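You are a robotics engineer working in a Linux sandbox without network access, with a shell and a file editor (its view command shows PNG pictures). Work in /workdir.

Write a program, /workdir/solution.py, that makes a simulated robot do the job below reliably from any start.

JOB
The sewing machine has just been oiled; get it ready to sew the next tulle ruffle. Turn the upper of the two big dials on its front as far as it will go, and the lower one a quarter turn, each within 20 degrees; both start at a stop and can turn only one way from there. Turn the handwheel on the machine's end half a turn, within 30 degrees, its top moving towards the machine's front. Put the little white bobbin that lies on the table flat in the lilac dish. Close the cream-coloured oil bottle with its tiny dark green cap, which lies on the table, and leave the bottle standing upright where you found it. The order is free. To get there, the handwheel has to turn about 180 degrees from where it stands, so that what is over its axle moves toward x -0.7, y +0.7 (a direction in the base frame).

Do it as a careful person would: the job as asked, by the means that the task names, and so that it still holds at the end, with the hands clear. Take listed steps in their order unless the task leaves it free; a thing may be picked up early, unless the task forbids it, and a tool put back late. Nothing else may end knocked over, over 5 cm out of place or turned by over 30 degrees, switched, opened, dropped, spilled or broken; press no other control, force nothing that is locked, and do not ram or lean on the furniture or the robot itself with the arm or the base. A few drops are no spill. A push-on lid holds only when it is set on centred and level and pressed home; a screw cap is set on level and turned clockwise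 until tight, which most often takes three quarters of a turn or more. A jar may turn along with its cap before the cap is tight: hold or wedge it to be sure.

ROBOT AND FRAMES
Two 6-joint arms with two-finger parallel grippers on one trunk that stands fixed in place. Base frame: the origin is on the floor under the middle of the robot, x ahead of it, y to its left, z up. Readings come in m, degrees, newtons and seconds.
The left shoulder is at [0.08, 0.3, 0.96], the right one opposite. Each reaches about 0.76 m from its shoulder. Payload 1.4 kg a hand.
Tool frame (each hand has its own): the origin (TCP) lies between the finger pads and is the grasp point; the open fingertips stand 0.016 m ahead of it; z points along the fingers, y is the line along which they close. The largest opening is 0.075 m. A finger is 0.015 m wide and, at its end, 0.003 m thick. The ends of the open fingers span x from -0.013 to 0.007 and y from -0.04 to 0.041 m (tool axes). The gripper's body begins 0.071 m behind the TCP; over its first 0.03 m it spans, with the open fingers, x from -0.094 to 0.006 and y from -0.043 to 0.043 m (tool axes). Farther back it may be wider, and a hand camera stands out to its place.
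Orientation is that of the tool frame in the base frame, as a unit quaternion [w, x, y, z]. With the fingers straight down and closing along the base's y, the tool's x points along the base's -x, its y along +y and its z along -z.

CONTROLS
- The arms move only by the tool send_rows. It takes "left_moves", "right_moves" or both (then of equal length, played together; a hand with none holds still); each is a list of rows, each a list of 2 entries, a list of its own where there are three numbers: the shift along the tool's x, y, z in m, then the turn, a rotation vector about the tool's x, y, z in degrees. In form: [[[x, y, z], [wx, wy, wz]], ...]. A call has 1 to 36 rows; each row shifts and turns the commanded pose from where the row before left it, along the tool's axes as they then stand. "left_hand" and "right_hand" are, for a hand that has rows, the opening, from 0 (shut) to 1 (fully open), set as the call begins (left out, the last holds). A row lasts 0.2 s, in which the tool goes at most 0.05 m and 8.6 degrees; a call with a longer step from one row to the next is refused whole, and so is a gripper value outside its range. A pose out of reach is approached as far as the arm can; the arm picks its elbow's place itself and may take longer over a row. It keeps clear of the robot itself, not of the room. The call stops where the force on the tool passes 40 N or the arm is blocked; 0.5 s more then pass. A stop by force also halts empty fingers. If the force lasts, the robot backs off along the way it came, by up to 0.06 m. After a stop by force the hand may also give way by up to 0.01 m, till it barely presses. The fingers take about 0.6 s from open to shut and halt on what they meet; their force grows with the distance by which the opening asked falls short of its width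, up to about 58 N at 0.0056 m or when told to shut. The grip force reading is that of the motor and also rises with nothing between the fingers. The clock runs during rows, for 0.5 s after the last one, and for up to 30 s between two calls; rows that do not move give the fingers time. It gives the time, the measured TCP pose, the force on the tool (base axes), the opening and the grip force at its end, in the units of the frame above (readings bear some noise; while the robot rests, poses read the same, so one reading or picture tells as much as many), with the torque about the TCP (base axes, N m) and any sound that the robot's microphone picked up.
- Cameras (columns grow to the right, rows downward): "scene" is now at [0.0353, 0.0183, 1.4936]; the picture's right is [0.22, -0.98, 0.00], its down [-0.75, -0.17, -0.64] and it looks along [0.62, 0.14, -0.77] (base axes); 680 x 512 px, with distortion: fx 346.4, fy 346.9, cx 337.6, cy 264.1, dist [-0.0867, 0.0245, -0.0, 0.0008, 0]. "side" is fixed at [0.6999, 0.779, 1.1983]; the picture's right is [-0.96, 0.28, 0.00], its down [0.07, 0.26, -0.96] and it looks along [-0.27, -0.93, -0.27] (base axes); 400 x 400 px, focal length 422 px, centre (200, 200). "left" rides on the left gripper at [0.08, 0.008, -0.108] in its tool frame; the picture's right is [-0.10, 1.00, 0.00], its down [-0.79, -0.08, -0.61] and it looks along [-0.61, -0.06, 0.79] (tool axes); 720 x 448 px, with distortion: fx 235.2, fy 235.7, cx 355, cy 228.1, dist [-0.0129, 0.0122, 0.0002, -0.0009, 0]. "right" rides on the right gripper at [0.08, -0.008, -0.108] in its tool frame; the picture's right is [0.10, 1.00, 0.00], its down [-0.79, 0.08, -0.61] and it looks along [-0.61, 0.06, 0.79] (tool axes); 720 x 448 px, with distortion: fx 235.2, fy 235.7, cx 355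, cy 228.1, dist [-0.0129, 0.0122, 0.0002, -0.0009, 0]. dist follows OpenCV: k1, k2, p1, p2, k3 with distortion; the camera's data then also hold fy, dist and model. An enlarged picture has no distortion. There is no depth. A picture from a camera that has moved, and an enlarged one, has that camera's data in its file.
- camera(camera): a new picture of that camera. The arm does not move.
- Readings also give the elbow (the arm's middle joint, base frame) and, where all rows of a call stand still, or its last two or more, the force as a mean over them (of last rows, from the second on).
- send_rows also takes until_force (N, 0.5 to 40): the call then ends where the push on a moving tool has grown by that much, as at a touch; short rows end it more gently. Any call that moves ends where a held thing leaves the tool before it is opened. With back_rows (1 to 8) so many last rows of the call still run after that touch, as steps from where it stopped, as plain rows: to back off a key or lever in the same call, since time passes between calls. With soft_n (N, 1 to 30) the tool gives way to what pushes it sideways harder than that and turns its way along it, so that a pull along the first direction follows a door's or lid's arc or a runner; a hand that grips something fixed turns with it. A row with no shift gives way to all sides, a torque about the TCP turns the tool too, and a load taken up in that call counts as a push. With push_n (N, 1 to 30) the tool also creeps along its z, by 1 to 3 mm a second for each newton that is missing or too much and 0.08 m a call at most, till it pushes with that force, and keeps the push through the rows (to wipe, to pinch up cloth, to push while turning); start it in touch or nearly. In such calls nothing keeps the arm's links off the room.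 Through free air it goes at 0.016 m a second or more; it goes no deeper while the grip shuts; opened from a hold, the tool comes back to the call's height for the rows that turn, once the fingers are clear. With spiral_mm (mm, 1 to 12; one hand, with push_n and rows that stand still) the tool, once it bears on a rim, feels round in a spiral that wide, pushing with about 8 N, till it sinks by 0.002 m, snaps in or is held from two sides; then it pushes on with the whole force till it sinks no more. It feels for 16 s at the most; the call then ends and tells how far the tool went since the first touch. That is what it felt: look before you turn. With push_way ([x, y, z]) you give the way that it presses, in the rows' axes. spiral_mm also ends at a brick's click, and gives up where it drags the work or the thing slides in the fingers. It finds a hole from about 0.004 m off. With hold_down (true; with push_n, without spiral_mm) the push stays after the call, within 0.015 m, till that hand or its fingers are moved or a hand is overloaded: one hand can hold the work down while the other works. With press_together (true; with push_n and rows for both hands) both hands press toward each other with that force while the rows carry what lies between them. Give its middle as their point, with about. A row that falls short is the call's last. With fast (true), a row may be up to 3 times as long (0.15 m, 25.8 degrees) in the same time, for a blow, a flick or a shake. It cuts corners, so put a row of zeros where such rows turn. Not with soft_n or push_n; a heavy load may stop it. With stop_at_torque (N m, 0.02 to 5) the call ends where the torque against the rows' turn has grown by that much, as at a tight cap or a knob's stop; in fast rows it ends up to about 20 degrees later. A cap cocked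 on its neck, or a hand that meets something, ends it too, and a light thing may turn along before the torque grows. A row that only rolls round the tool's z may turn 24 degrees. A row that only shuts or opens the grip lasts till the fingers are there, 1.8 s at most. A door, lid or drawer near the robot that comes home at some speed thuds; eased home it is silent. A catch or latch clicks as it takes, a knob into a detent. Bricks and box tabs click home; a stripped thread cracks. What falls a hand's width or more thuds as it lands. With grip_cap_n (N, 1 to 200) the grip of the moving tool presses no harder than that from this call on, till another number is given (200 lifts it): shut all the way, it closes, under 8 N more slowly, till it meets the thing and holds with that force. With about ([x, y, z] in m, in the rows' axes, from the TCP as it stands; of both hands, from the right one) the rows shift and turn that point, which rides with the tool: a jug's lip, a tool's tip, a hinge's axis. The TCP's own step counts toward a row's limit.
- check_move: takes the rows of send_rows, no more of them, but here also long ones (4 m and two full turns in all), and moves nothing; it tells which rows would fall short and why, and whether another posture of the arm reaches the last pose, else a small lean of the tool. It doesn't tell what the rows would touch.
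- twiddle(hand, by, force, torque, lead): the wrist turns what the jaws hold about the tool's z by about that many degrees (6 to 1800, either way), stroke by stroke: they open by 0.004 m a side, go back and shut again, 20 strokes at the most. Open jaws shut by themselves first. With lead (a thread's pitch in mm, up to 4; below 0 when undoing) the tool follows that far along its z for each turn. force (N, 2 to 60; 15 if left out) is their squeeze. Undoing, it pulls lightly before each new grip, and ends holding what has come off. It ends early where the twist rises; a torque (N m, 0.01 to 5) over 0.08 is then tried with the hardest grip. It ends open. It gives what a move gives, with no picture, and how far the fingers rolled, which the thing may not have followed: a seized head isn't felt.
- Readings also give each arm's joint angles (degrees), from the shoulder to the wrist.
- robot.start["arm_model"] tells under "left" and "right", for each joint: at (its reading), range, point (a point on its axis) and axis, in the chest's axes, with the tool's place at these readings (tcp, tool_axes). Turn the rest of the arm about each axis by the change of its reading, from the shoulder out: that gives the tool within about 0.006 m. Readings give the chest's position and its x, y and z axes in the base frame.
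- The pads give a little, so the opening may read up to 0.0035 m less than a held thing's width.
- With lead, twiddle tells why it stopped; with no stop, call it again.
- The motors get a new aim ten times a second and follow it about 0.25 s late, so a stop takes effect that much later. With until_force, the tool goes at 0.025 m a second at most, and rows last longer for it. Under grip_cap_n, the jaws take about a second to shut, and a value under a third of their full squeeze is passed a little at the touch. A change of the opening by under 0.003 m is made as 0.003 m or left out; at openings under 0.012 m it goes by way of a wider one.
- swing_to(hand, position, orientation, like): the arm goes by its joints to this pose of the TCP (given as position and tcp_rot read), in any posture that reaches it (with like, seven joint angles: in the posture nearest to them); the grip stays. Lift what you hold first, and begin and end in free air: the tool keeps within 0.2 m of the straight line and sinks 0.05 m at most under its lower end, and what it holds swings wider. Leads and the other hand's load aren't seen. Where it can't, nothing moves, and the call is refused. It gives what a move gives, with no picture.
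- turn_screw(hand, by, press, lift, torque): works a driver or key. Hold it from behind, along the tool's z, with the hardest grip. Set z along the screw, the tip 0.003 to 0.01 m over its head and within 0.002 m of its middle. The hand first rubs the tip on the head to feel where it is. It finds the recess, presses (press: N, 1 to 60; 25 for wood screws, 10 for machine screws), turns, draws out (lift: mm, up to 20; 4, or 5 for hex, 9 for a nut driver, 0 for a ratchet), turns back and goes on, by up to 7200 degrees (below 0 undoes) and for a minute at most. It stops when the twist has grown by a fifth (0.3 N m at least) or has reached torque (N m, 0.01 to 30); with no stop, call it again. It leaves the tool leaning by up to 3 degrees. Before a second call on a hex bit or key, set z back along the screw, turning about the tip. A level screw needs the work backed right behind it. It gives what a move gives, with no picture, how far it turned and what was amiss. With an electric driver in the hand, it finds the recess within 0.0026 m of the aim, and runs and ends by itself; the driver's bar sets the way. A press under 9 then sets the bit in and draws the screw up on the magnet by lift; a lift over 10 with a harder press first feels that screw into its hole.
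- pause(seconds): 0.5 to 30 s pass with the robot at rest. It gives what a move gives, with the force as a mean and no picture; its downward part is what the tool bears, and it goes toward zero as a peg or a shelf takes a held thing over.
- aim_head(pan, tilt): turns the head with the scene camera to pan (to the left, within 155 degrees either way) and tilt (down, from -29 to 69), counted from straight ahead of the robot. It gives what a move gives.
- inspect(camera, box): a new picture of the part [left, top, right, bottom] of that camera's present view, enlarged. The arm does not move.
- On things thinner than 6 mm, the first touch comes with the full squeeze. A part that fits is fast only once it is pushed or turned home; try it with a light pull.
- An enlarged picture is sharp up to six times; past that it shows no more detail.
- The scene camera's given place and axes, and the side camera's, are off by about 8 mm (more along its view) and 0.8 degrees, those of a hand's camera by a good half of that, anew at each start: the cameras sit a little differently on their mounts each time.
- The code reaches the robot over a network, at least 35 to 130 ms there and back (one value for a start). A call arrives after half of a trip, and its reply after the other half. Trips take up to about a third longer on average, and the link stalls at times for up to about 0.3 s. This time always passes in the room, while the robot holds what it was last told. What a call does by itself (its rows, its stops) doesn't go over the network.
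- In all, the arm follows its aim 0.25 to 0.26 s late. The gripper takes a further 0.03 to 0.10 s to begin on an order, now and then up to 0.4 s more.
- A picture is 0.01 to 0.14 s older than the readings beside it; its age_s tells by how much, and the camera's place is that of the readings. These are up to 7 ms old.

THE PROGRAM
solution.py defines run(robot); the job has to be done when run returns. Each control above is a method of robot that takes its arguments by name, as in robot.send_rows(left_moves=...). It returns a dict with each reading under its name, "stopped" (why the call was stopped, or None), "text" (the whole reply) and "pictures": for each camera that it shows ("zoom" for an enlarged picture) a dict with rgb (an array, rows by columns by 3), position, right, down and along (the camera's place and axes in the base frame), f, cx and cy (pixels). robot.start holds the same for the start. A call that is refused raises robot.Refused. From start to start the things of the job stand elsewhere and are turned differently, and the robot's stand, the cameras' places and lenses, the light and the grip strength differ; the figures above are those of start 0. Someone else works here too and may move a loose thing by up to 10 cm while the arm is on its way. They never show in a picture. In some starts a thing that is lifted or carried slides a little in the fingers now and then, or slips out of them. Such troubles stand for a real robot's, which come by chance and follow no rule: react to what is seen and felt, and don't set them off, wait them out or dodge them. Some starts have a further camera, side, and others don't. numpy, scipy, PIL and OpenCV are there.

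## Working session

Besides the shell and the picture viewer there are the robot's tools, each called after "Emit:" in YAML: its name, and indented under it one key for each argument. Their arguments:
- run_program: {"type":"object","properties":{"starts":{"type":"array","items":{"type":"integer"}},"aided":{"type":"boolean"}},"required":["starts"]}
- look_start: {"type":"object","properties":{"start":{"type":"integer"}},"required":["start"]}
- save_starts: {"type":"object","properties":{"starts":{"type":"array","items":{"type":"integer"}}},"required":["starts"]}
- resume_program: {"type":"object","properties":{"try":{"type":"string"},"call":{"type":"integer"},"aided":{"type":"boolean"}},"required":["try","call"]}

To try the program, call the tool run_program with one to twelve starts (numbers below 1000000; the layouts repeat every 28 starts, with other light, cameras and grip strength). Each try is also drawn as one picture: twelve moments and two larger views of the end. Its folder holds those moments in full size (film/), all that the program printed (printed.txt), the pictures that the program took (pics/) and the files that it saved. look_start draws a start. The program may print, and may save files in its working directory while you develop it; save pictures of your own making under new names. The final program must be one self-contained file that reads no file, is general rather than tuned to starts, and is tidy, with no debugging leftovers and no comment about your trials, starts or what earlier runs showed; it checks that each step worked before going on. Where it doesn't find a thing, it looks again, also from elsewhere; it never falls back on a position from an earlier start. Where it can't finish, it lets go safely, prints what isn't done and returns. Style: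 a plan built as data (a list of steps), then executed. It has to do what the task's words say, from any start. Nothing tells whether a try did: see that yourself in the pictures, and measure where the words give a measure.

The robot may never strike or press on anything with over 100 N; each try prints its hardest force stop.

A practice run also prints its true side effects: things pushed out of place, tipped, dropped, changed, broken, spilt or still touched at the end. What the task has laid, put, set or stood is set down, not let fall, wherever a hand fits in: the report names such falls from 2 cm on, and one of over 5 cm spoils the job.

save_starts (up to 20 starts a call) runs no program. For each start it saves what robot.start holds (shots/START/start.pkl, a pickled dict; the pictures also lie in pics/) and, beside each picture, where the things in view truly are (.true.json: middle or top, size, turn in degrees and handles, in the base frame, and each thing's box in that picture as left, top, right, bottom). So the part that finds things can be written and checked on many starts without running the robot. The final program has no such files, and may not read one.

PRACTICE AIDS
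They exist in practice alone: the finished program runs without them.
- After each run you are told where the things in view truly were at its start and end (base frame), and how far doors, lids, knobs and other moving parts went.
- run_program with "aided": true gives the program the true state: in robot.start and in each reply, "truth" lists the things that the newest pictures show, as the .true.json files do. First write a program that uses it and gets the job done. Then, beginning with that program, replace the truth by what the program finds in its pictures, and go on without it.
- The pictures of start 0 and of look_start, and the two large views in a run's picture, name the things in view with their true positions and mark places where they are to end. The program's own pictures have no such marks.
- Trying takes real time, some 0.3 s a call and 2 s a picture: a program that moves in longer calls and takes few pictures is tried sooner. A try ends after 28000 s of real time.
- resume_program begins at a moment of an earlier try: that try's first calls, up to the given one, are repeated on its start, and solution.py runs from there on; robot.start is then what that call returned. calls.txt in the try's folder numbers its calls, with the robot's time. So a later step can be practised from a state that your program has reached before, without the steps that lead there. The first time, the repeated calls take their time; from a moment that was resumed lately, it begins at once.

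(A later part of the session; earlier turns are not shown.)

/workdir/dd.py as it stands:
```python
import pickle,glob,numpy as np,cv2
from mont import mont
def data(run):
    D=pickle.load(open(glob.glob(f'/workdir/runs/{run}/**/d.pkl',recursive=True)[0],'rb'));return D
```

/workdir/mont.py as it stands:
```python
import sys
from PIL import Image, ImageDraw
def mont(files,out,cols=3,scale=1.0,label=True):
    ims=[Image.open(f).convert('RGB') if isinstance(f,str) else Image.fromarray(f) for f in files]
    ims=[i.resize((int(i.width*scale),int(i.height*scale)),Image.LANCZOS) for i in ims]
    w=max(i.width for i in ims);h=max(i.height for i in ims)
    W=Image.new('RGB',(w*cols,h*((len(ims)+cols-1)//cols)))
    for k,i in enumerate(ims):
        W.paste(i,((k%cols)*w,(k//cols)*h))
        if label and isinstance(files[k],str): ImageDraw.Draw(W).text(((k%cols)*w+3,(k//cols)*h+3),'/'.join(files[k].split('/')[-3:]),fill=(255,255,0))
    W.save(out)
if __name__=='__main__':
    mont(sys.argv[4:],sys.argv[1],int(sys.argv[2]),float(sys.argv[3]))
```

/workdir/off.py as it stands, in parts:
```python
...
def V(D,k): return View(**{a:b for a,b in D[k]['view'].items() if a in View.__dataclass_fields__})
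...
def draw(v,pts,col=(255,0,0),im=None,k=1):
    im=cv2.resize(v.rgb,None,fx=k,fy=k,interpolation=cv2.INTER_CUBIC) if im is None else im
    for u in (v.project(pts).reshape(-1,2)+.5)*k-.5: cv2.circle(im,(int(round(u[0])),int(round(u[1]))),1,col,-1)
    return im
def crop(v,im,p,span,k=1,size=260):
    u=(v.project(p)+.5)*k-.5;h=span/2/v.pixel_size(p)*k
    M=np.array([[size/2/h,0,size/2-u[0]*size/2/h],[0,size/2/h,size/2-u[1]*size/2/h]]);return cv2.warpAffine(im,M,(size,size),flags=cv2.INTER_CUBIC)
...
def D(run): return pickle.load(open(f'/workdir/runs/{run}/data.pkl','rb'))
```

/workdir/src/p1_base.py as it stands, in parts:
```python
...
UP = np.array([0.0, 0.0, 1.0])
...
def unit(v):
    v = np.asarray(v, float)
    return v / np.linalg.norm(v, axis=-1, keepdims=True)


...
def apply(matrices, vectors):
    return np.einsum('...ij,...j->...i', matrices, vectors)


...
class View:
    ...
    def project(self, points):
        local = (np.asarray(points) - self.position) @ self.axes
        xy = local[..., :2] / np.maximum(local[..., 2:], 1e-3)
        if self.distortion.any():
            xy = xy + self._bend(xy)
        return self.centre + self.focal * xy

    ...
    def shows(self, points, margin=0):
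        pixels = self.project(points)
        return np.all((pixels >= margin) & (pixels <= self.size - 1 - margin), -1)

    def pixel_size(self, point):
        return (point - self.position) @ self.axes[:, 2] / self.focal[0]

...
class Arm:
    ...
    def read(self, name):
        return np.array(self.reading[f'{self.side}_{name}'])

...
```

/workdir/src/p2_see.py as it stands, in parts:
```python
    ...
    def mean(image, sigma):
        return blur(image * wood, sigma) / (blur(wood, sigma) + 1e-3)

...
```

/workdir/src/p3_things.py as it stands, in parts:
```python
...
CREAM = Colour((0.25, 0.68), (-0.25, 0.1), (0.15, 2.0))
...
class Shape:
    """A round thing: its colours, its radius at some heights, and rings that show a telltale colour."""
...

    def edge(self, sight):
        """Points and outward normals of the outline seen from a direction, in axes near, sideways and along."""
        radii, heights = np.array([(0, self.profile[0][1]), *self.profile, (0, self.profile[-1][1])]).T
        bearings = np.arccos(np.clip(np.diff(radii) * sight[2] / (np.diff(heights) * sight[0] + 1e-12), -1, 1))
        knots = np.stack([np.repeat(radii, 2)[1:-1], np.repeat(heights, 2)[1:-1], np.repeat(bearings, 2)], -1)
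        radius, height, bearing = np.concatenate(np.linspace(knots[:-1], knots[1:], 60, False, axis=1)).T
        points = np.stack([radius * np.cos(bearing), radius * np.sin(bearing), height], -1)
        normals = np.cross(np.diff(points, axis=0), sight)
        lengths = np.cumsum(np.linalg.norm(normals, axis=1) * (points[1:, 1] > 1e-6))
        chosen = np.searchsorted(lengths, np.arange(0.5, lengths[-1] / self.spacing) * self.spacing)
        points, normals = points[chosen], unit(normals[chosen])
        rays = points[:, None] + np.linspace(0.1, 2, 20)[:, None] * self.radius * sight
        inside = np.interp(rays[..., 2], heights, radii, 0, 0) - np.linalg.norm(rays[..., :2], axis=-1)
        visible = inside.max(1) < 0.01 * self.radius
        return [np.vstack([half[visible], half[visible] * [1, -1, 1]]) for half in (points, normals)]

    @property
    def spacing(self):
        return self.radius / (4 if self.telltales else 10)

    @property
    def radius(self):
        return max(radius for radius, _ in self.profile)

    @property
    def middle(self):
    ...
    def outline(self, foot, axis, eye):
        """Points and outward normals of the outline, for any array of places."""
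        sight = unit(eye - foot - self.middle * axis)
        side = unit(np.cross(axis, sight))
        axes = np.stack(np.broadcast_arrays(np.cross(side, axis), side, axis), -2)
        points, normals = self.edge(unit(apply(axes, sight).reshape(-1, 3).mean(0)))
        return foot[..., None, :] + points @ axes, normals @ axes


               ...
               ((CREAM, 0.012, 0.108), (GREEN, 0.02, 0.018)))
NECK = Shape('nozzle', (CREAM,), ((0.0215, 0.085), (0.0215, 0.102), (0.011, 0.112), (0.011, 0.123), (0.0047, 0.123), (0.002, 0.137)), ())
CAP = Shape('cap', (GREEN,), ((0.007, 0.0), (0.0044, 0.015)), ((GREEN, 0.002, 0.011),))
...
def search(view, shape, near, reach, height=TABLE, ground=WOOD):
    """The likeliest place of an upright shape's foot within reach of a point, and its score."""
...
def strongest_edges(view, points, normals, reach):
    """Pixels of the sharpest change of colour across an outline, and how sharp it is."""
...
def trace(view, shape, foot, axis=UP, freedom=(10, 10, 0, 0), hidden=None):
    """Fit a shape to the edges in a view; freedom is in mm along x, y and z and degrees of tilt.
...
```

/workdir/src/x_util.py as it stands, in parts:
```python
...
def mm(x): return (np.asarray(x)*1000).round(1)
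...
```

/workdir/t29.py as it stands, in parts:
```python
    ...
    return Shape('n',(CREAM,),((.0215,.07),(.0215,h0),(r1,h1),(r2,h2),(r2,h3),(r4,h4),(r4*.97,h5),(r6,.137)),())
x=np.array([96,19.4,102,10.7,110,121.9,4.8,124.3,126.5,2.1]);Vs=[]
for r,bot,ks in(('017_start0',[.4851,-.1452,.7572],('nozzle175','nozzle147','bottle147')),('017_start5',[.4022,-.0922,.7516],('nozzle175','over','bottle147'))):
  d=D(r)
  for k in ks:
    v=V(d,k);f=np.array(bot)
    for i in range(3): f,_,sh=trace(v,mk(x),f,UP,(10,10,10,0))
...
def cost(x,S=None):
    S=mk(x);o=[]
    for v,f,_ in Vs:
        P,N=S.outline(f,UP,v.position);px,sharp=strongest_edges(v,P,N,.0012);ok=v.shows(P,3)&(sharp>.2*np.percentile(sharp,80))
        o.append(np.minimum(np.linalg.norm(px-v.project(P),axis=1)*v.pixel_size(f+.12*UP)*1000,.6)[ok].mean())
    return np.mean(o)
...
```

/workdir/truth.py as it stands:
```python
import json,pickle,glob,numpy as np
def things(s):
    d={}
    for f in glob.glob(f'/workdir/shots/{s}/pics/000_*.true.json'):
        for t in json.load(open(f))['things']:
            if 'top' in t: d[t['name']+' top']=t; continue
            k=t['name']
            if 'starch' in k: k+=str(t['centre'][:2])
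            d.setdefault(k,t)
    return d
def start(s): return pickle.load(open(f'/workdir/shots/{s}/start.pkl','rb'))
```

```bash
cd /workdir && cat e9.py e10.py e11.py e12.py; ls runs
```

```text
def run(robot):
    b=Bench(robot);survey(b)
    for k,g in((HANDWHEEL,180),(LOWER_DIAL,90),(UPPER_DIAL,180)):
        try: turn_knob(b,k,g)
        except Trouble as e:
            print('TROUBLE',e)
            for A in b.arms:
                if np.abs(A.joints-PARKED[A.side]).max()>10: A.grip(.075);A.slide(A.point-.04*A.axes[:,2])
            b.park()
def cal(b,A):
    v=A.look();f=register(v,b.reference)
    if f is None: print('no registration');return
    p=A.point;A.calibrate(v,f);print('cal',mm(A.point-p),A.offset.round(1))
def run(robot):
    b=Bench(robot);survey(b);print([mm(A.mount_error) for A in b.arms])
    near=b.machine.at([.022,.14,.75])
    foot,sc=search(b.glance(near,.25),CAP,near,.12);foot,_,sh=trace([b.glance(foot,.06)],CAP,foot);print('cap',foot,sc,sh)
    w,A,dip,R,way=max(((lambda r:(r[0],A,d,r[1],r[2]))(plan_pinch(b,A,d,foot+.002*UP,.03,('table',))) for A in b.arms for d in(45,50,55,60)),key=lambda r:r[0])
    print(A.side,dip,w,way);b.register(A);A.grip(.03)
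    b.room.travel(A,A.inverse(pinch_point(R,foot)+HOVER*way,R)[0]);cal(b,A)
    vs=[]
    for h in(HOVER,.035,.015):
        if h<HOVER: A.slide(pinch_point(R,foot)+h*way,R,.05)
        v=keep('pre%d'%len(vs),A.look(foot+.007*UP,.07),A);vs.append(v)
        f1,sc=search(v,CAP,foot,.03);f2,_,sh=trace([v],CAP,f1);f3,_,sh3=trace([v],CAP,f2,UP,(10,10,10,0));f4,_,sh4=trace(vs,CAP,f3,UP,(10,10,10,0))
        print(h,'search',mm(f1-foot),round(sc,2),'plane',mm(f2-foot),round(sh,2),'free',mm(f3-foot),round(sh3,2),'all',mm(f4-foot),round(sh4,2));foot=f2 if h==HOVER else foot
    foot=f4
    A.settle(pinch_point(R,foot)+.010*way);print('settled',mm(A.point-pinch_point(R,foot)-.01*way))
    A.slide(pinch_point(R,foot)+.002*UP,R,.02);print('low',mm(A.point-pinch_point(R,foot)),A.read('wrist_force'))
    keep('low',A.look(foot+.007*UP,.07),A);print(truth_now(A,*CN))
    A.grip(0,12);print('grip',A.width,A.read('grasp_force'),truth_now(A,*CN));held=(foot-A.point)@A.axes;print('held',mm(held))
    A.slide(A.point+HOVER*way);keep('held',A.look(A.point+A.axes@held+.007*UP,.07),A);print('up',A.width,truth_now(A,*CN),'est',A.point+A.axes@held+.0075*UP)
    bot=b.places['oil bottle'];w,R,_=plan_pinch(b,A,dip,bot+.125*UP,.03,('oil bottle',),(0,));print('place',w,R[:,2])
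    b.room.travel(A,A.inverse(bot+.175*UP-R@held,R)[0]);cal(b,A)
    for h in(.175,.147):
        if h<.17: A.slide(bot+h*UP-R@held,R,.04)
        v=keep('bottle%d'%(h*1000),A.look(bot+.1*UP,.2),A);f,_,sh=trace([v],BOTTLE,bot);f,_,sh=trace([v],BOTTLE,f,UP,(10,10,10,0));print('bottle',mm(f-bot),sh);bot=f
        keep('nozzle%d'%(h*1000),A.look(bot+.135*UP,.08),A);print(truth_now(A,*CN),'est',mm(A.point+A.axes@held-bot))
    A.settle(bot+.142*UP-R@held,.0007);print(truth_now(A,*CN),'est',mm(A.point+A.axes@held-bot));keep('over',A.look(bot+.135*UP,.08),A)
    keep('head',b.glance(bot+.135*UP,.08))
    for h in(.134,.128,.123):
        A.slide(bot+h*UP-R@held,R,.02);print(h,truth_now(A,*CN),'est',mm(A.point+A.axes@held-bot),A.read('wrist_force'),A.width,A.reading['text'][-120:])
    keep('on',A.look(bot+.135*UP,.08),A)
    A.grip(.03);print(truth_now(A,*CN));A.slide(A.point+.03*UP);keep('off',A.look(bot+.135*UP,.08),A);print(truth_now(A,*CN))
    print('OFFSET',A.side,list(A.offset),list(bot),list(A.mount_error))
def run(robot):
    b=revive(robot,0);A=b.arms[1];A.offset=np.array([-1.19,-1.283,1.497,1.206,.144,1.438]);A.mount_error=np.array([-.00165,-.00209,.00121])
    top=np.array([.485,-.1452,.75+.1485]);tip=np.array([-.001,0,.016])
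    A.slide(A.point+.01*UP);Rs=turn(UP,np.arange(-100,100,10))@pointing(0,85);q,ok=A.inverse(top+.022*UP-Rs@tip,Rs);k=np.flatnonzero(ok);k=k[np.abs(q[k,5]).argmin()];R=Rs[k];print(k*10-100,q[k]);A.follow(q[k])
    v=keep('top',A.look(top,.09),A)
    f,sc=search(v,CAP,top,.03,top[2]-.015,CREAM);f,_,sh=trace([v],CAP,f,UP,(10,10,0,0));f,_,sh=trace([v],CAP,f,UP,(10,10,10,0));print(mm(f+.015*UP-top),sc,sh);top=f+.015*UP
    for d in([0,0,.02],[0,0,.01],[0,0,.02],[.005,0,.02],[0,0,.02],[0,.005,.02],[0,0,.015]):
        A.slide(top+d-R@tip,R,.03);e=A.point+A.axes@tip-top-d;print('slide',mm(e),(A.aim-A.motors).round(2),end=' ');n=len(_LOG);print('settle',mm(A.settle(top+d-R@tip,.0007)),len(_LOG)-n,(A.aim-A.motors).round(2))
    v=keep('top2',A.look(top,.09),A);f,_,sh=trace([v],CAP,top-.015*UP,UP,(10,10,10,0));print(mm(f+.015*UP-top),sh);top=f+.015*UP
    A.grip(0,30);A.settle(top+.004*UP-R@tip,.0007);keep('near',A.look(top,.09),A)
    A.slide(top-.002*UP-R@tip,R,.01);print(mm(A.point+A.axes@tip-top),truth_now(A,*CN))
    for F in(4,8,12,16,20,25,30,0):
        q=A.trail([np.r_[top[:2],(A.point+A.axes@tip)[2]]-R@tip],[R])[0];A.steer([A.bearing(q,-F*UP,tip)],.03)
        print(F,mm(A.point+A.axes@tip-top),A.read('wrist_force'),truth_now(A,*CN))
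        if F in(8,30): keep('press%d'%F,A.look(top,.09),A)
    A.slide(A.point+.02*UP);keep('after',A.look(top,.09),A);print(truth_now(A,*CN));print(list(A.reading),A.reading['text'][:300])
def run(robot):
    b=revive(robot,0);A=b.arms[1];A.offset=np.array([-1.19,-1.283,1.497,1.206,.144,1.438]);A.mount_error=np.array([-.00165,-.00209,.00121])
    tip=np.array([-.001,0,.016]);R=pointing(20,85);A.grip(.03)
    top=A.point+A.axes@tip-.02*UP;v=A.look(top,.09)
    f,sc=search(v,CAP,top,.03,top[2]-.015,CREAM);f,_,sh=trace([v],CAP,f,UP,(10,10,0,0));f,_,sh=trace([v],CAP,f,UP,(10,10,10,0));print(mm(f+.015*UP-top),sc,sh);top=f+.015*UP
    A.slide(top-.011*UP-R@tip,R,.02);print(mm(A.point+A.axes@tip-top));A.grip(0,15);print('grip',A.width,truth_now(A,*CN));keep('grip',A.look(top,.09),A)
    p=A.point
    for h in(.004,.008,.012,.006,0,-.002):
        A.slide(p+h*UP,R,.02);print(h,mm(A.point-p),A.read('wrist_force'),A.width,truth_now(A,*CN))
    A.reading=robot.twiddle(hand='right',by=120,force=15,lead=1.5);print(A.reading['text'][:300].split('time_s')[0],A.reading['stopped'],truth_now(A,*CN))
    A.reading=robot.twiddle(hand='right',by=360,force=15,lead=1.5);print([l for l in A.reading['text'].split('\n') if not l.startswith(('left','right_','chest','head'))],A.reading['stopped'],truth_now(A,*CN))
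    A.anchor();keep('tw',A.look(top,.09),A);A.grip(.03);A.slide(A.point+.022*UP)
    A.anchor();p0=A.read('position')
    for name,d in(('radial',A.axes.T@unit([1,.36,0])*.0006),('down',A.axes.T@-UP*.0006)):
        for sg in(-1,1):
            o=[]
            for i in range(10):
                A.reading=robot.send_rows(right_moves=[[list(sg*d),[0,0,0]],[[0,0,0],[0,0,0]]]);e=(A.read('position')-p0)
                o.append('%.1f,%.1f|%.1f'%(e@unit([1,.36,0])*1e3,e[2]*1e3,A.read('joint angles')[3]))
            print(name,sg,*o)
003_start0
004_start0
005_start0
006_start0
007_start0
008_start5
009_start0
009_start5
009_start7
010_start5
011_start0
011_start14
011_start22
011_start27
011_start34
011_start6
012_start0
013_start0
014_start5
015_start5
016_start0
016_start5
017_start0
017_start5
018_start0
019_start0
020_start0
```

```bash
cd /workdir && python - <<'E'
s=open('t29.py').read()
s=s.replace("x=np.array([96,19.4,102,10.7,110,121.9,4.8,124.3,126.5,2.1])","x=np.array([98,19.5,105.3,10.4,112.7,122.5,4.8,124.8,127,2.1])")
s=s.replace("o.append(np.minimum(np.linalg.norm(px-v.project(P),axis=1)*v.pixel_size(f+.12*UP)*1000,.6)[ok].mean())",
"e=np.minimum(np.linalg.norm(px-v.project(P),axis=1)*v.pixel_size(f+.12*UP)*1000,.6);e[~ok]=.6;m=v.shows(P,3);top=(P[:,2]-f[2]>.11);o.append(e[m].mean()+e[m&top].mean())")
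s=s.replace("for k in ks:\n    v=V(d,k);f=np.array(bot)","for k in ks:\n    v=V(d,k);f=np.array(bot)-[0,0,.003]")
open('t30.py','w').write(s)
E
time python t30.py
```

```text
[ 98.   19.5 105.3  10.4 113.9 122.5   4.8 124.8 125.8   2.1] 0.52
[ 97.2  19.5 105.3  10.4 114.7 122.5   4.8 125.6 125.8   1.7] 0.475
[ 97.8  19.5 105.3  10.4 114.7 122.5   4.8 125.6 125.8   1.7] 0.478
[ 97.8  19.5 105.3  10.4 114.7 122.5   5.2 125.6 125.8   1.7] 0.471
[ 97.5  19.6 105.3  10.4 114.7 122.5   5.  125.6 125.8   1.7] 0.458
[ 97.5  19.6 105.3  10.4 114.5 122.5   5.1 125.6 125.8   1.7] 0.441
[ 97.5  19.6 105.3  10.4 114.5 122.5   5.1 125.6 125.8   1.7] 0.429
[ 0.8 -0.4 -1.5] 0.5
[-0.1  0.2 -2.3] 0.5108695652173914
[-0.9 -0.4 -2. ] 0.7608695652173914
[-1.7  3.   1.2] 0.43478260869565216
[-1.3  3.7  1. ] 0.44565217391304346
[-3.6  5.5  2.6] 0.6739130434782609
real	0m3.678s
user	0m3.407s
sys	0m0.228s
```

View /tmp/m.png

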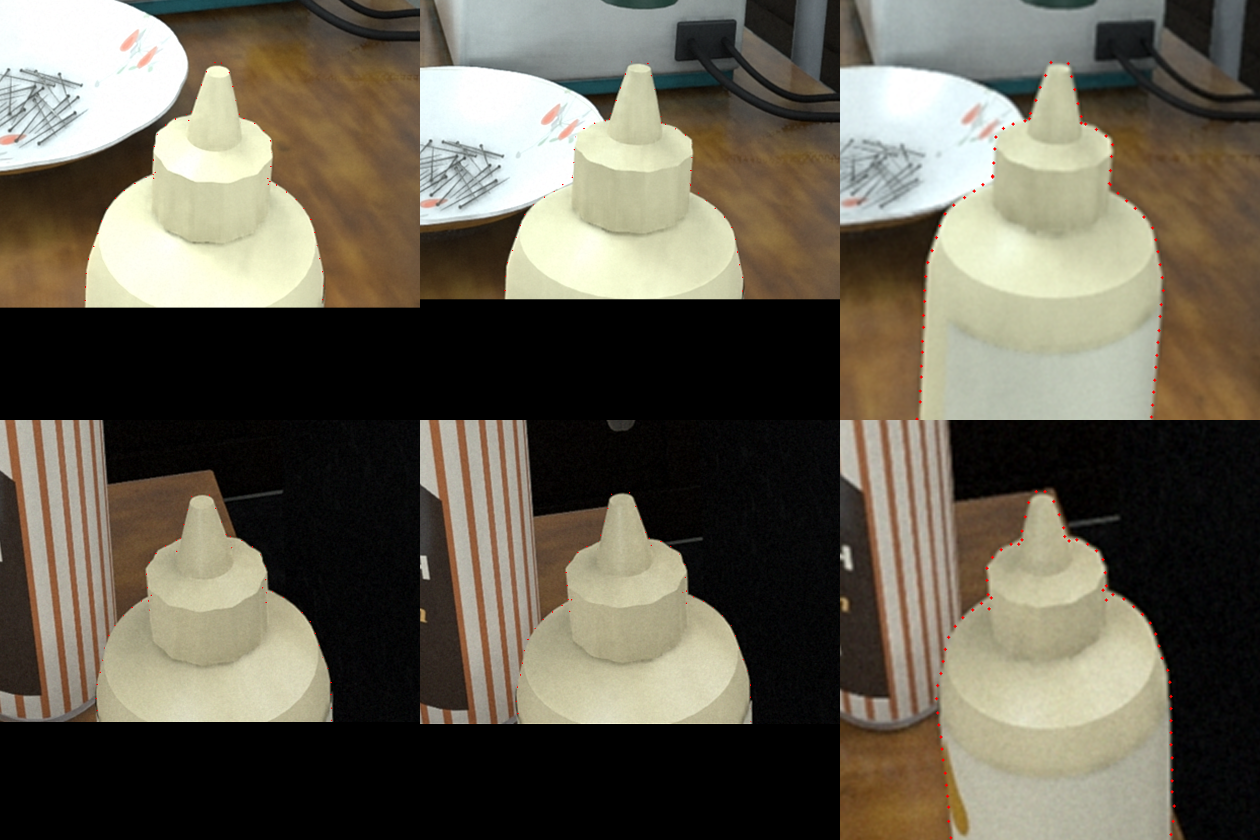

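```bash
cd /workdir && cat sh.py; cat runs/017_start0/printed.txt | cut -c1-200; python sh.py 4 0.45 017_start0:pre2,low,held,nozzle147,over,on,off,head
```

```text
import sys,pickle
from mont import mont
ims=[]
for a in sys.argv[3:]:
    r,ks=a.split(':');D=pickle.load(open(f'/workdir/runs/{r}/data.pkl','rb'))
    ims+=[D[k]['view']['rgb'] for k in ks.split(',')]
mont(ims,'/tmp/m.png',int(sys.argv[1]),float(sys.argv[2]))
[array([-1. ,  0.1,  2.1]), array([-1.6, -2.1,  1.2])]
cap [ 0.6668 -0.0967  0.75  ] 0.906100869178772 0.9761904761904762
right 45 0.0054383988466510085 [-0.3596  0.1309  0.9239]
cal [ 1.9  0.  -3.2] [-1.1 -0.6  1.7  0.2  0.1  0.9]
0.07 search [0.1 0.5 0. ] 0.91 plane [0.3 0.3 0. ] 1.0 free [ 2.1 -0.2 -1.2] 1.0 all [ 2.1 -0.2 -1.2] 1.0
0.035 search [ 1.  -0.1  0. ] 0.88 plane [ 2.1 -0.2  0. ] 0.98 free [1.  0.2 0.5] 1.0 all [-2.5  1.   1.9] 0.52
0.015 search [ 2.9 -0.3  0. ] 0.64 plane [ 1.9 -0.   0. ] 0.81 free [0.5 0.4 0.6] 1.0 all [-1.4  0.8  1.3] 0.6
settled [1.  0.4 2.2]
low [2.7 2.9 9.9] [0.6 0.2 1.3]
[([0.665, -0.085, 0.757], -135.0, 0), ([0.493, -0.135, 0.818], 40.0, 0)]
grip 0.0115 10.0 [([0.665, -0.083, 0.758], -133.0, 0), ([0.493, -0.135, 0.818], 40.0, 0)]
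held [ 5.5 -1.6 17.7]
up 0.0115 [([0.642, -0.078, 0.814], -133.0, 1), ([0.493, -0.135, 0.818], 40.0, 0)] est [ 0.6408 -0.087   0.8159]
place 0.024998980826672776 [ 0.6645  0.2418 -0.7071]
cal [-2.  -1.4  4.4] [-1.2 -1.3  1.5  1.2  0.1  1.4]
bottle [-5.4 -0.3  7.2] 0.4838709677419355
[([0.491, -0.135, 0.93], -93.0, 1), ([0.493, -0.135, 0.818], 40.0, 0)] est [  2.4   0.4 170. ]
bottle [-0.7  0.6  0. ] 0.532258064516129
[([0.489, -0.136, 0.908], -92.0, 1), ([0.493, -0.135, 0.818], 40.0, 0)] est [  0.6  -0.3 147.9]
[([0.489, -0.135, 0.902], -92.0, 1), ([0.493, -0.135, 0.818], 40.0, 0)] est [  0.1   0.4 142. ]
0.134 [([0.489, -0.135, 0.894], -92.0, 2), ([0.493, -0.135, 0.819], 40.0, 0)] est [  0.1   0.6 134. ] [2.5 1.5 2.9] 0.0111 tion: [-0.0, 0.0001, 0.9599]
chest axes: [[1.0, 0.0, 0.0], [0.0, 1.0, 0.0], [0.0, 0.0, 1.0]]
head pan, tilt: [5.0, 58.0]
0.128 [([0.489, -0.135, 0.89], -92.0, 2), ([0.493, -0.135, 0.819], 40.0, 0)] est [  0.8  -0.3 129.1] [-2.  -0.2  0.8] 0.0109 tion: [-0.0, 0.0001, 0.9599]
chest axes: [[1.0, 0.0, 0.0], [0.0, 1.0, 0.0], [0.0, 0.0, 1.0]]
head pan, tilt: [5.0, 58.0]
0.123 [([0.491, -0.135, 0.886], -92.0, 2), ([0.49, -0.135, 0.819], 40.0, 1)] est [  1.6   1.6 125.2] [ 0.7 -0.7  1.7] 0.0109 tion: [-0.0, 0.0001, 0.9599]
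chest axes: [[1.0, 0.0, 0.0], [0.0, 1.0, 0.0], [0.0, 0.0, 1.0]]
head pan, tilt: [5.0, 58.0]
[([0.489, -0.135, 0.884], -94.0, 0), ([0.488, -0.135, 0.818], 40.0, 0)]
[([0.489, -0.135, 0.884], -94.0, 0), ([0.488, -0.135, 0.818], 40.0, 0)]
OFFSET right [np.float64(-1.1901793388306317), np.float64(-1.2832232187703496), np.float64(1.4967209943488642), np.float64(1.2062786255247504), np.float64(0.14376002661042767), np.float64(1.4380434597
```

View /tmp/m.png

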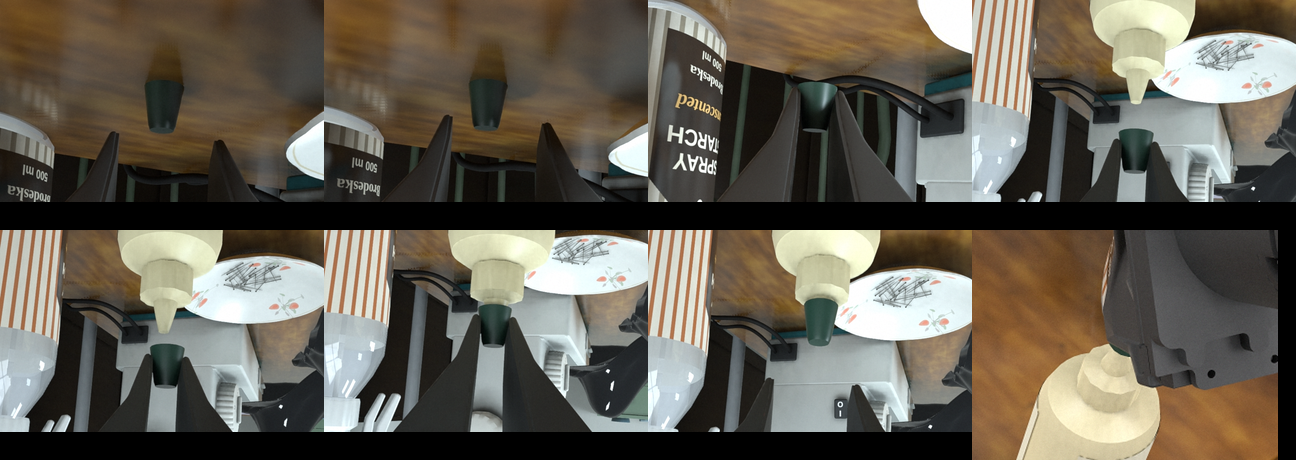

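```bash
cd /workdir && python - <<'E'
s=open('src/p3_things.py').read()
s=s.replace("((0.0215, 0.085), (0.0215, 0.102), (0.011, 0.112), (0.011, 0.123), (0.0047, 0.123), (0.002, 0.137)), ())",
"((0.0215, 0.085), (0.0215, 0.0975), (0.0196, 0.1053), (0.0104, 0.1145), (0.0104, 0.1225),\n                                  (0.0051, 0.1256), (0.0017, 0.137)), ())")
open('src/p3_things.py','w').write(s)
E
cat > t31.py <<'E'
exec(open('off.py').read())
d=D('017_start0');ims=[]
print([ (t['name'],t['size']) for t in truth.things(0).values() if 'oil' in t['name']])
for k,tr in(('nozzle175',(-2,0,172.5)),('nozzle147',(-4,-1,150.5)),('over',(-4,0,144.5)),('on',(1,0,127.5))):
    v=V(d,k);P,R=d[k]['point'],d[k]['axes'];b=np.array([.4851,-.1452,.755])
    for i in range(2): b,_,sh=trace(v,NECK,b,UP,(10,10,10,0))
    c=P+R@np.array([.0055,0,.0177])
    hid=lambda p:((p-P)@R)[:,2]<.0
    for i in range(3): c,ax,sh2=trace(v,CAP,c,UP,(5,5,5,0))
    print(k,mm(c-b),tr,mm((c-P)@R),round(sh,2),round(sh2,2))
    im=draw(v,CAP.outline(c,ax,v.position)[0],k=2);im=draw(v,NECK.outline(b,UP,v.position)[0],im=im,k=2);ims.append(crop(v,im,c+.007*UP,.04,2,320)[::-1,::-1].copy())
for k in('pre0','pre1','pre2','low'):
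    v=V(d,k);P,R=d[k]['point'],d[k]['axes'];c=np.array([.668,-.0967,.75])
    for i in range(3): c,ax,sh2=trace(v,CAP,c,UP,(10,10,10,0))
    print(k,mm(c),mm((c-P)@R),sh2,mm(np.linalg.norm(c-v.position)))
    im=draw(v,CAP.outline(c,ax,v.position)[0],k=2);ims.append(crop(v,im,c+.007*UP,.03,2,320)[::-1,::-1].copy())
mont(ims,'/tmp/m.png',4,1)
E
python t31.py
```

```text
[('machine oil bottle', [0.043, 0.043, 0.137]), ('oil bottle cap', [0.014, 0.014, 0.015])]
nozzle175 [  4.9   3.2 169.1] (-2, 0, 172.5) [ 4.8  0.4 21.8] 0.59 0.43
nozzle147 [  0.4   1.4 148.7] (-4, -1, 150.5) [ 6.3  0.3 18.9] 0.56 0.73
over [  4.3   4.2 141.3] (-4, 0, 144.5) [ 3.8  0.3 22.8] 0.6 0.7
on [  6.1   2.4 125.7] (1, 0, 127.5) [ 6.4 -0.1 18.4] 0.37 0.77
pre0 [668.9 -96.9 748.8] [35.6 -5.1 85.7] 1.0 195.7
pre1 [668.2 -96.3 750.5] [21.2 -2.2 51.8] 1.0 167.6
pre2 [667.9 -96.1 750.4] [12.7 -0.8 34.9] 1.0 155.1
low [667.9 -95.6 750.8] [12.  -3.2 25.7] 1.0 147.1
```

View /tmp/m.png

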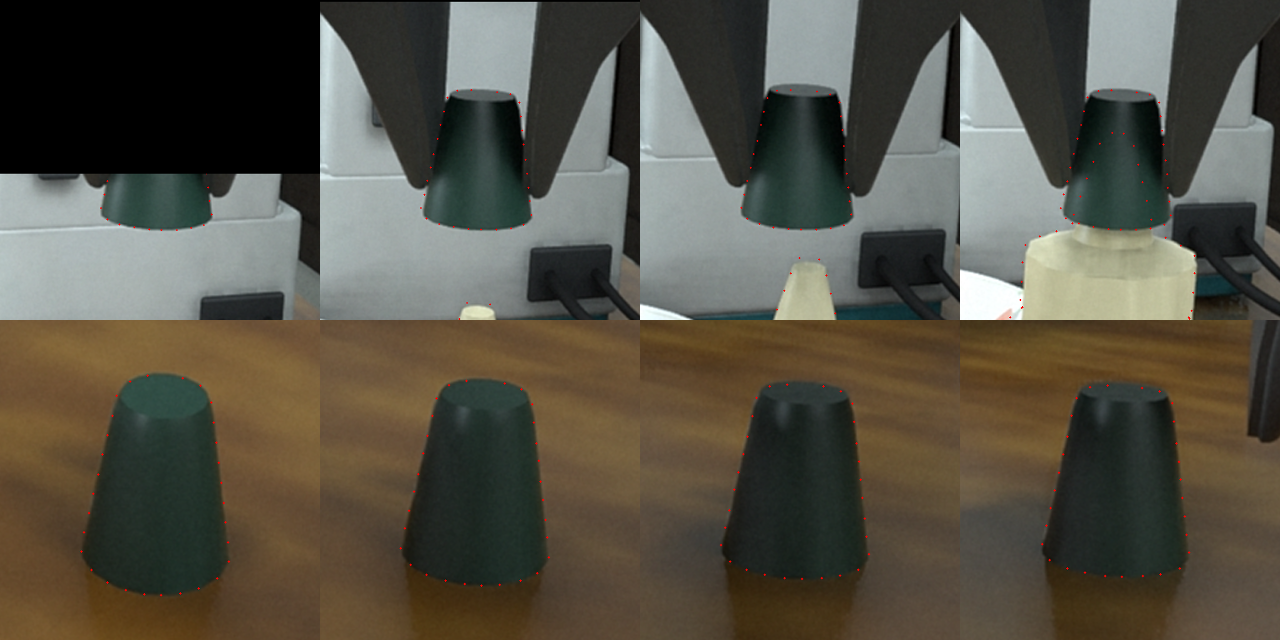

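```bash
cd /workdir && cat > t32.py <<'E'
exec(open('off.py').read())
ims=[]
NK=replace(NECK,profile=NECK.profile[:-2])
for r in('017_start0','018_start0','019_start0','020_start0'):
  d=D(r)
  for k in d:
    if k not in('off','top','top2','after'): continue
    v=V(d,k);P,R=d[k]['point'],d[k]['axes']
    c,sc=search(v,CAP,np.array([.481,-.1452,.882]),.03,.882,CREAM)
    if c is None: print(r,k,'none');continue
    c,_,_=trace(v,CAP,c,UP,(10,10,0,0))
    for i in range(2): c,ax,sh2=trace(v,CAP,c,UP,(10,10,10,0))
    b=c-.1265*UP
    hid=lambda p:p[:,2]>c[2]-.003
    for i in range(3): b,_,sh=trace(v,NECK,b,UP,(10,10,10,0),hid)
    s=unit(c-v.position)
    print(r,k,mm(c-b),mm(s),mm(np.linalg.norm(c-v.position)),round(sh,2),round(sh2,2))
    im=draw(v,CAP.outline(c,ax,v.position)[0],k=2);im=draw(v,NECK.outline(b,UP,v.position)[0],im=im,k=2);ims.append(crop(v,im,c-.01*UP,.07,2,420)[::-1,::-1].copy())
mont(ims[:6],'/tmp/m.png',3,1)
E
python t32.py; grep -h "0.88" runs/018_start0/printed.txt runs/019_start0/printed.txt | cut -c1-160 | head -20
```

```text
017_start0 off [  5.2   2.4 123.5] [ 817.   382.3 -431.6] 154.2 0.33 0.97
    A.slide(A.point+.03*UP);R=pointing(20,88);A.slide(top+.03*UP-R@tip,R)
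[ 0.7 -0.2  2.3] [([0.488, -0.135, 0.883], -94.0, 0), ([0.488, -0.135, 0.818], 40.0, 0)]
4 [0.1 0.  1.6] [-0.6  0.4  3.5] [([0.488, -0.135, 0.883], -94.0, 0), ([0.488, -0.135, 0.818], 40.0, 0)]
8 [0.5 0.2 0.7] [-3.2 -1.2  6.5] [([0.488, -0.135, 0.883], -94.0, 0), ([0.488, -0.135, 0.818], 40.0, 0)]
12 [ 0.4  0.2 -0.1] [ 1.3  0.9 11.8] [([0.488, -0.135, 0.883], -94.0, 0), ([0.488, -0.135, 0.818], 40.0, 0)]
16 [ 0.3  0.1 -0.8] [-1.8 -2.2 14.9] [([0.488, -0.135, 0.883], -94.0, 1), ([0.488, -0.135, 0.818], 40.0, 0)]
20 [ 0.3  0.2 -1.6] [-3.3 -2.  18.2] [([0.488, -0.135, 0.883], -94.0, 1), ([0.488, -0.135, 0.818], 40.0, 0)]
25 [ 0.   0.2 -2.9] [-0.9  0.1 23.8] [([0.488, -0.135, 0.883], -94.0, 1), ([0.488, -0.135, 0.818], 40.0, 0)]
30 [-1.1 -0.1 -5.6] [-1.9 -0.5 27.8] [([0.488, -0.135, 0.883], -94.0, 1), ([0.488, -0.135, 0.818], 40.0, 0)]
0 [0.2 0.4 1.9] [-0.6 -0.1  2.3] [([0.488, -0.135, 0.883], -94.0, 0), ([0.488, -0.135, 0.818], 40.0, 0)]
[([0.488, -0.135, 0.883], -94.0, 0), ([0.488, -0.135, 0.818], 40.0, 0)]Traceback (most recent call last):
  File "/workdir/t32.py", line 5, in <module>
    d=D(r)
  File "<string>", line 33, in D
FileNotFoundError: [Errno 2] No such file or directory: '/workdir/runs/018_start0/data.pkl'
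```

View /tmp/m.png

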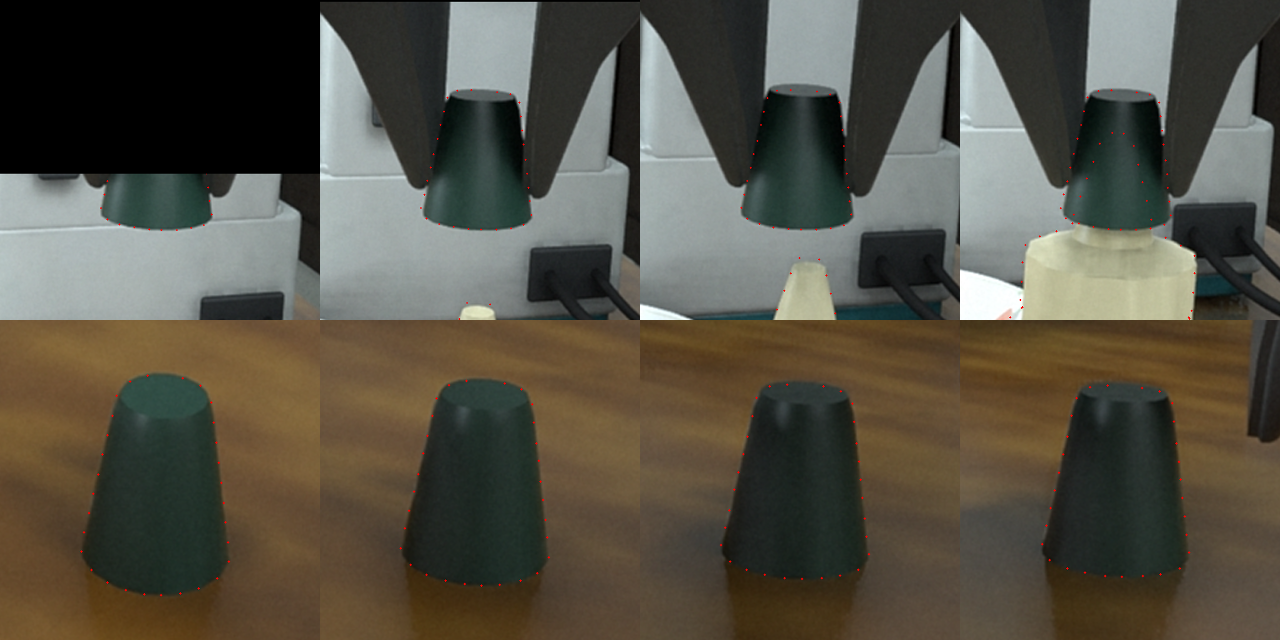

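```bash
cd /workdir && sed -i "s/'018_start0',//" t32.py && python t32.py
```

```text
017_start0 off [  5.2   2.4 123.5] [ 817.   382.3 -431.6] 154.2 0.33 0.97
019_start0 top [ -2.6  -1.7 129.4] [ 444.8  240.2 -862.8] 185.0 0.47 1.0
019_start0 top2 [ -2.7  -1.4 128.6] [ 471.8  234.6 -849.9] 170.7 0.52 1.0
019_start0 after [ -2.8  -1.7 127.6] [ 448.3  235.8 -862.2] 179.2 0.53 1.0
```

View /tmp/m.png

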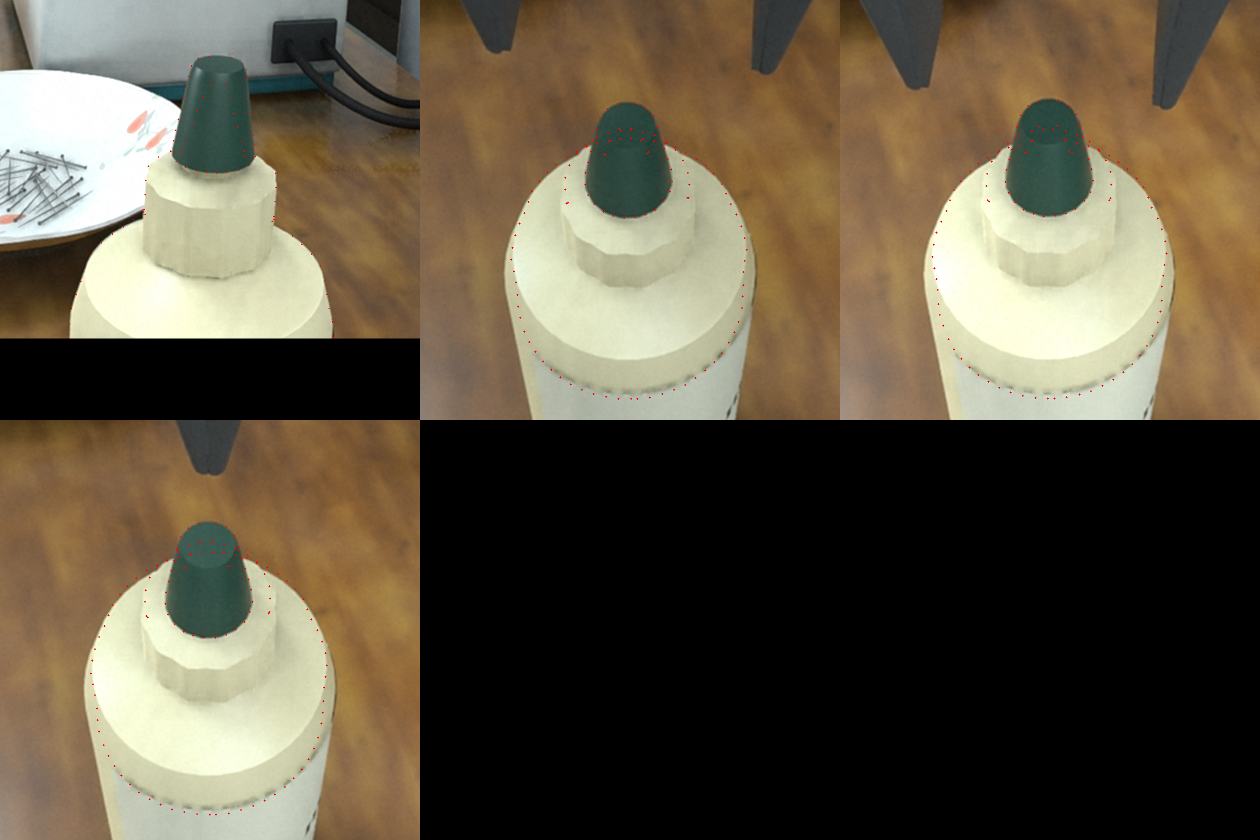

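```bash
cd /workdir && python - <<'E'
s=open('src/p3_things.py').read()
a=s.index("    def edge(self, sight):");b=s.index("    @property\n    def spacing")
s=s[:a]+'''    def edge(self, eye):
        """Points and outward normals of the outline seen from a place, in axes near, sideways and along."""
        radii, heights = np.array([(0, self.profile[0][1]), *self.profile, (0, self.profile[-1][1])]).T
        spread = radii[:-1] * np.diff(heights) + np.diff(radii) * (eye[2] - heights[:-1])
        bearings = np.arccos(np.clip(spread / (np.diff(heights) * eye[0] + 1e-12), -1, 1))
        knots = np.stack([np.repeat(radii, 2)[1:-1], np.repeat(heights, 2)[1:-1], np.repeat(bearings, 2)], -1)
        radius, height, bearing = np.concatenate(np.linspace(knots[:-1], knots[1:], 60, False, axis=1)).T
        points = np.stack([radius * np.cos(bearing), radius * np.sin(bearing), height], -1)
        sights = unit(eye - points)
        normals = np.cross(np.diff(points, axis=0), sights[1:])
        lengths = np.cumsum(np.linalg.norm(normals, axis=1) * (points[1:, 1] > 1e-6))
        chosen = np.searchsorted(lengths, np.arange(0.5, lengths[-1] / self.spacing) * self.spacing)
        points, normals = points[chosen], unit(normals[chosen])
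        rays = points[:, None] + np.linspace(-3, 3, 60)[:, None] * self.radius * sights[chosen, None]
        inside = np.interp(rays[..., 2], heights, radii, 0, 0) - np.linalg.norm(rays[..., :2], axis=-1)
        visible = inside.max(1) < 0.01 * self.radius
        return [np.vstack([half[visible], half[visible] * [1, -1, 1]]) for half in (points, normals)]

'''+s[b:]
a=s.index("        sight = unit(eye - foot - self.middle * axis)");b=s.index("        return foot[..., None, :] + points @ axes")
s=s[:a]+'''        side = unit(np.cross(axis, eye - foot))
        axes = np.stack(np.broadcast_arrays(np.cross(side, axis), side, axis), -2)
        points, normals = self.edge(apply(axes, eye - foot).reshape(-1, 3).mean(0))
'''+s[b:]
open('src/p3_things.py','w').write(s)
E
cat > t33.py <<'E'
exec(open('off.py').read())
def mk(x):
    h0,r1,h1,r2,h2,h3,r4,h4,r6=np.array(x)/1000
    return Shape('n',(CREAM,),((.0215,0),(.0215,h0),(r1,h1),(r2,h2),(r2,h3),(r4,h4),(r6,.137)),())
x=np.array([97.5,19.6,105.3,10.4,114.5,122.5,5.1,125.6,1.7]);Vs=[]
for r,bot,ks in(('017_start0',[.4851,-.1452,.7552],('nozzle175','nozzle147','bottle147','bottle175')),('017_start5',[.4012,-.0892,.7526],('nozzle175','over','bottle147','bottle175'))):
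  d=D(r)
  for k in ks:
    v=V(d,k);f=np.array(bot)
    for i in range(3): f,_,sh=trace(v,mk(x),f,UP,(10,10,10,0))
    Vs.append([v,f,np.array(bot)])
def cost(x,S=None):
    S=mk(x);o=[]
    for v,f,_ in Vs:
        P,N=S.outline(f,UP,v.position);px,sharp=strongest_edges(v,P,N,.0012);ok=v.shows(P,3)&(sharp>.2*np.percentile(sharp,80))
        e=np.minimum(np.linalg.norm(px-v.project(P),axis=1)*v.pixel_size(f+.12*UP)*1000,.6);e[~ok]=.6;m=v.shows(P,3);top=(P[:,2]-f[2]>.11);o.append(e[m].mean()+e[m&top].mean())
    return np.mean(o)
for it,st in enumerate((.6,.4,.3,.2,.15,.1,.1,.2,.1,.05)):
    c=cost(x)
    for k in range(len(x)):
        for s in(st,-st):
            while True:
                y=x.copy();y[k]+=s*(1 if k in(1,3,6,8) else 2);cy=cost(y)
                if cy<c-1e-4: x,c=y,cy
                else: break
    for e in Vs: e[1],_,sh=trace(e[0],mk(x),e[1],UP,(10,10,10,0))
print(x.round(1),round(c,3))
for v,f,b in Vs: print(mm(f-b),end=' ')
S=mk(x);print();ims=[]
for r in('017_start0','019_start0','020_start0'):
  d=D(r)
  for k in d:
    if k not in('off','top','top2','after'): continue
    v=V(d,k);P,R=d[k]['point'],d[k]['axes']
    c,sc=search(v,CAP,np.array([.481,-.1452,.882]),.03,.882,CREAM)
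    c,_,_=trace(v,CAP,c,UP,(10,10,0,0))
    for i in range(2): c,ax,sh2=trace(v,CAP,c,UP,(10,10,10,0))
    s=unit(c-v.position);b=c-.1265*UP-.004*s
    hid=lambda p:p[:,2]>c[2]-.003
    for i in range(3): b,_,sh=trace(v,S,b,UP,(10,10,10,0),hid)
    print(r,k,mm(c-b),mm(s),mm(np.linalg.norm(c-v.position)),round(sh,2),round(sh2,2))
    im=draw(v,CAP.outline(c,ax,v.position)[0],k=2);im=draw(v,S.outline(b,UP,v.position)[0],im=im,k=2);ims.append(crop(v,im,c-.01*UP,.07,2,420)[::-1,::-1].copy())
for v,f,b in Vs[2::4]: im=draw(v,S.outline(f,UP,v.position)[0],k=2);ims.append(crop(v,im,f+.09*UP,.12,2,420)[::-1,::-1].copy())
mont(ims[:6],'/tmp/m.png',3,1)
E
python t33.py
```

```text
[ 98.2  19.6 105.3  10.5 112.1 122.5   5.1 125.6   1.7] 0.294
[ 2.3  0.3 -0.5] [ 1.9  1.1 -1.1] [ 1.6  0.7 -1. ] [ 2.  -0.  -0.3] [ 0.1 -1.  -0.8] [ 0.7 -0.6 -1.1] [ 1.  -2.6 -2.3] [ 1.2 -2.8 -2.1] 
017_start0 off [  2.9   1.4 124.6] [ 817.1  382.2 -431.6] 154.1 0.18 0.97
019_start0 top [  3.8   1.9 119.5] [ 444.8  240.2 -862.8] 185.1 0.54 1.0
019_start0 top2 [  3.8   1.7 119.9] [ 471.8  234.7 -849.9] 170.8 0.51 1.0
019_start0 after [  3.4   1.7 118.6] [ 448.2  235.9 -862.2] 179.5 0.51 1.0
```

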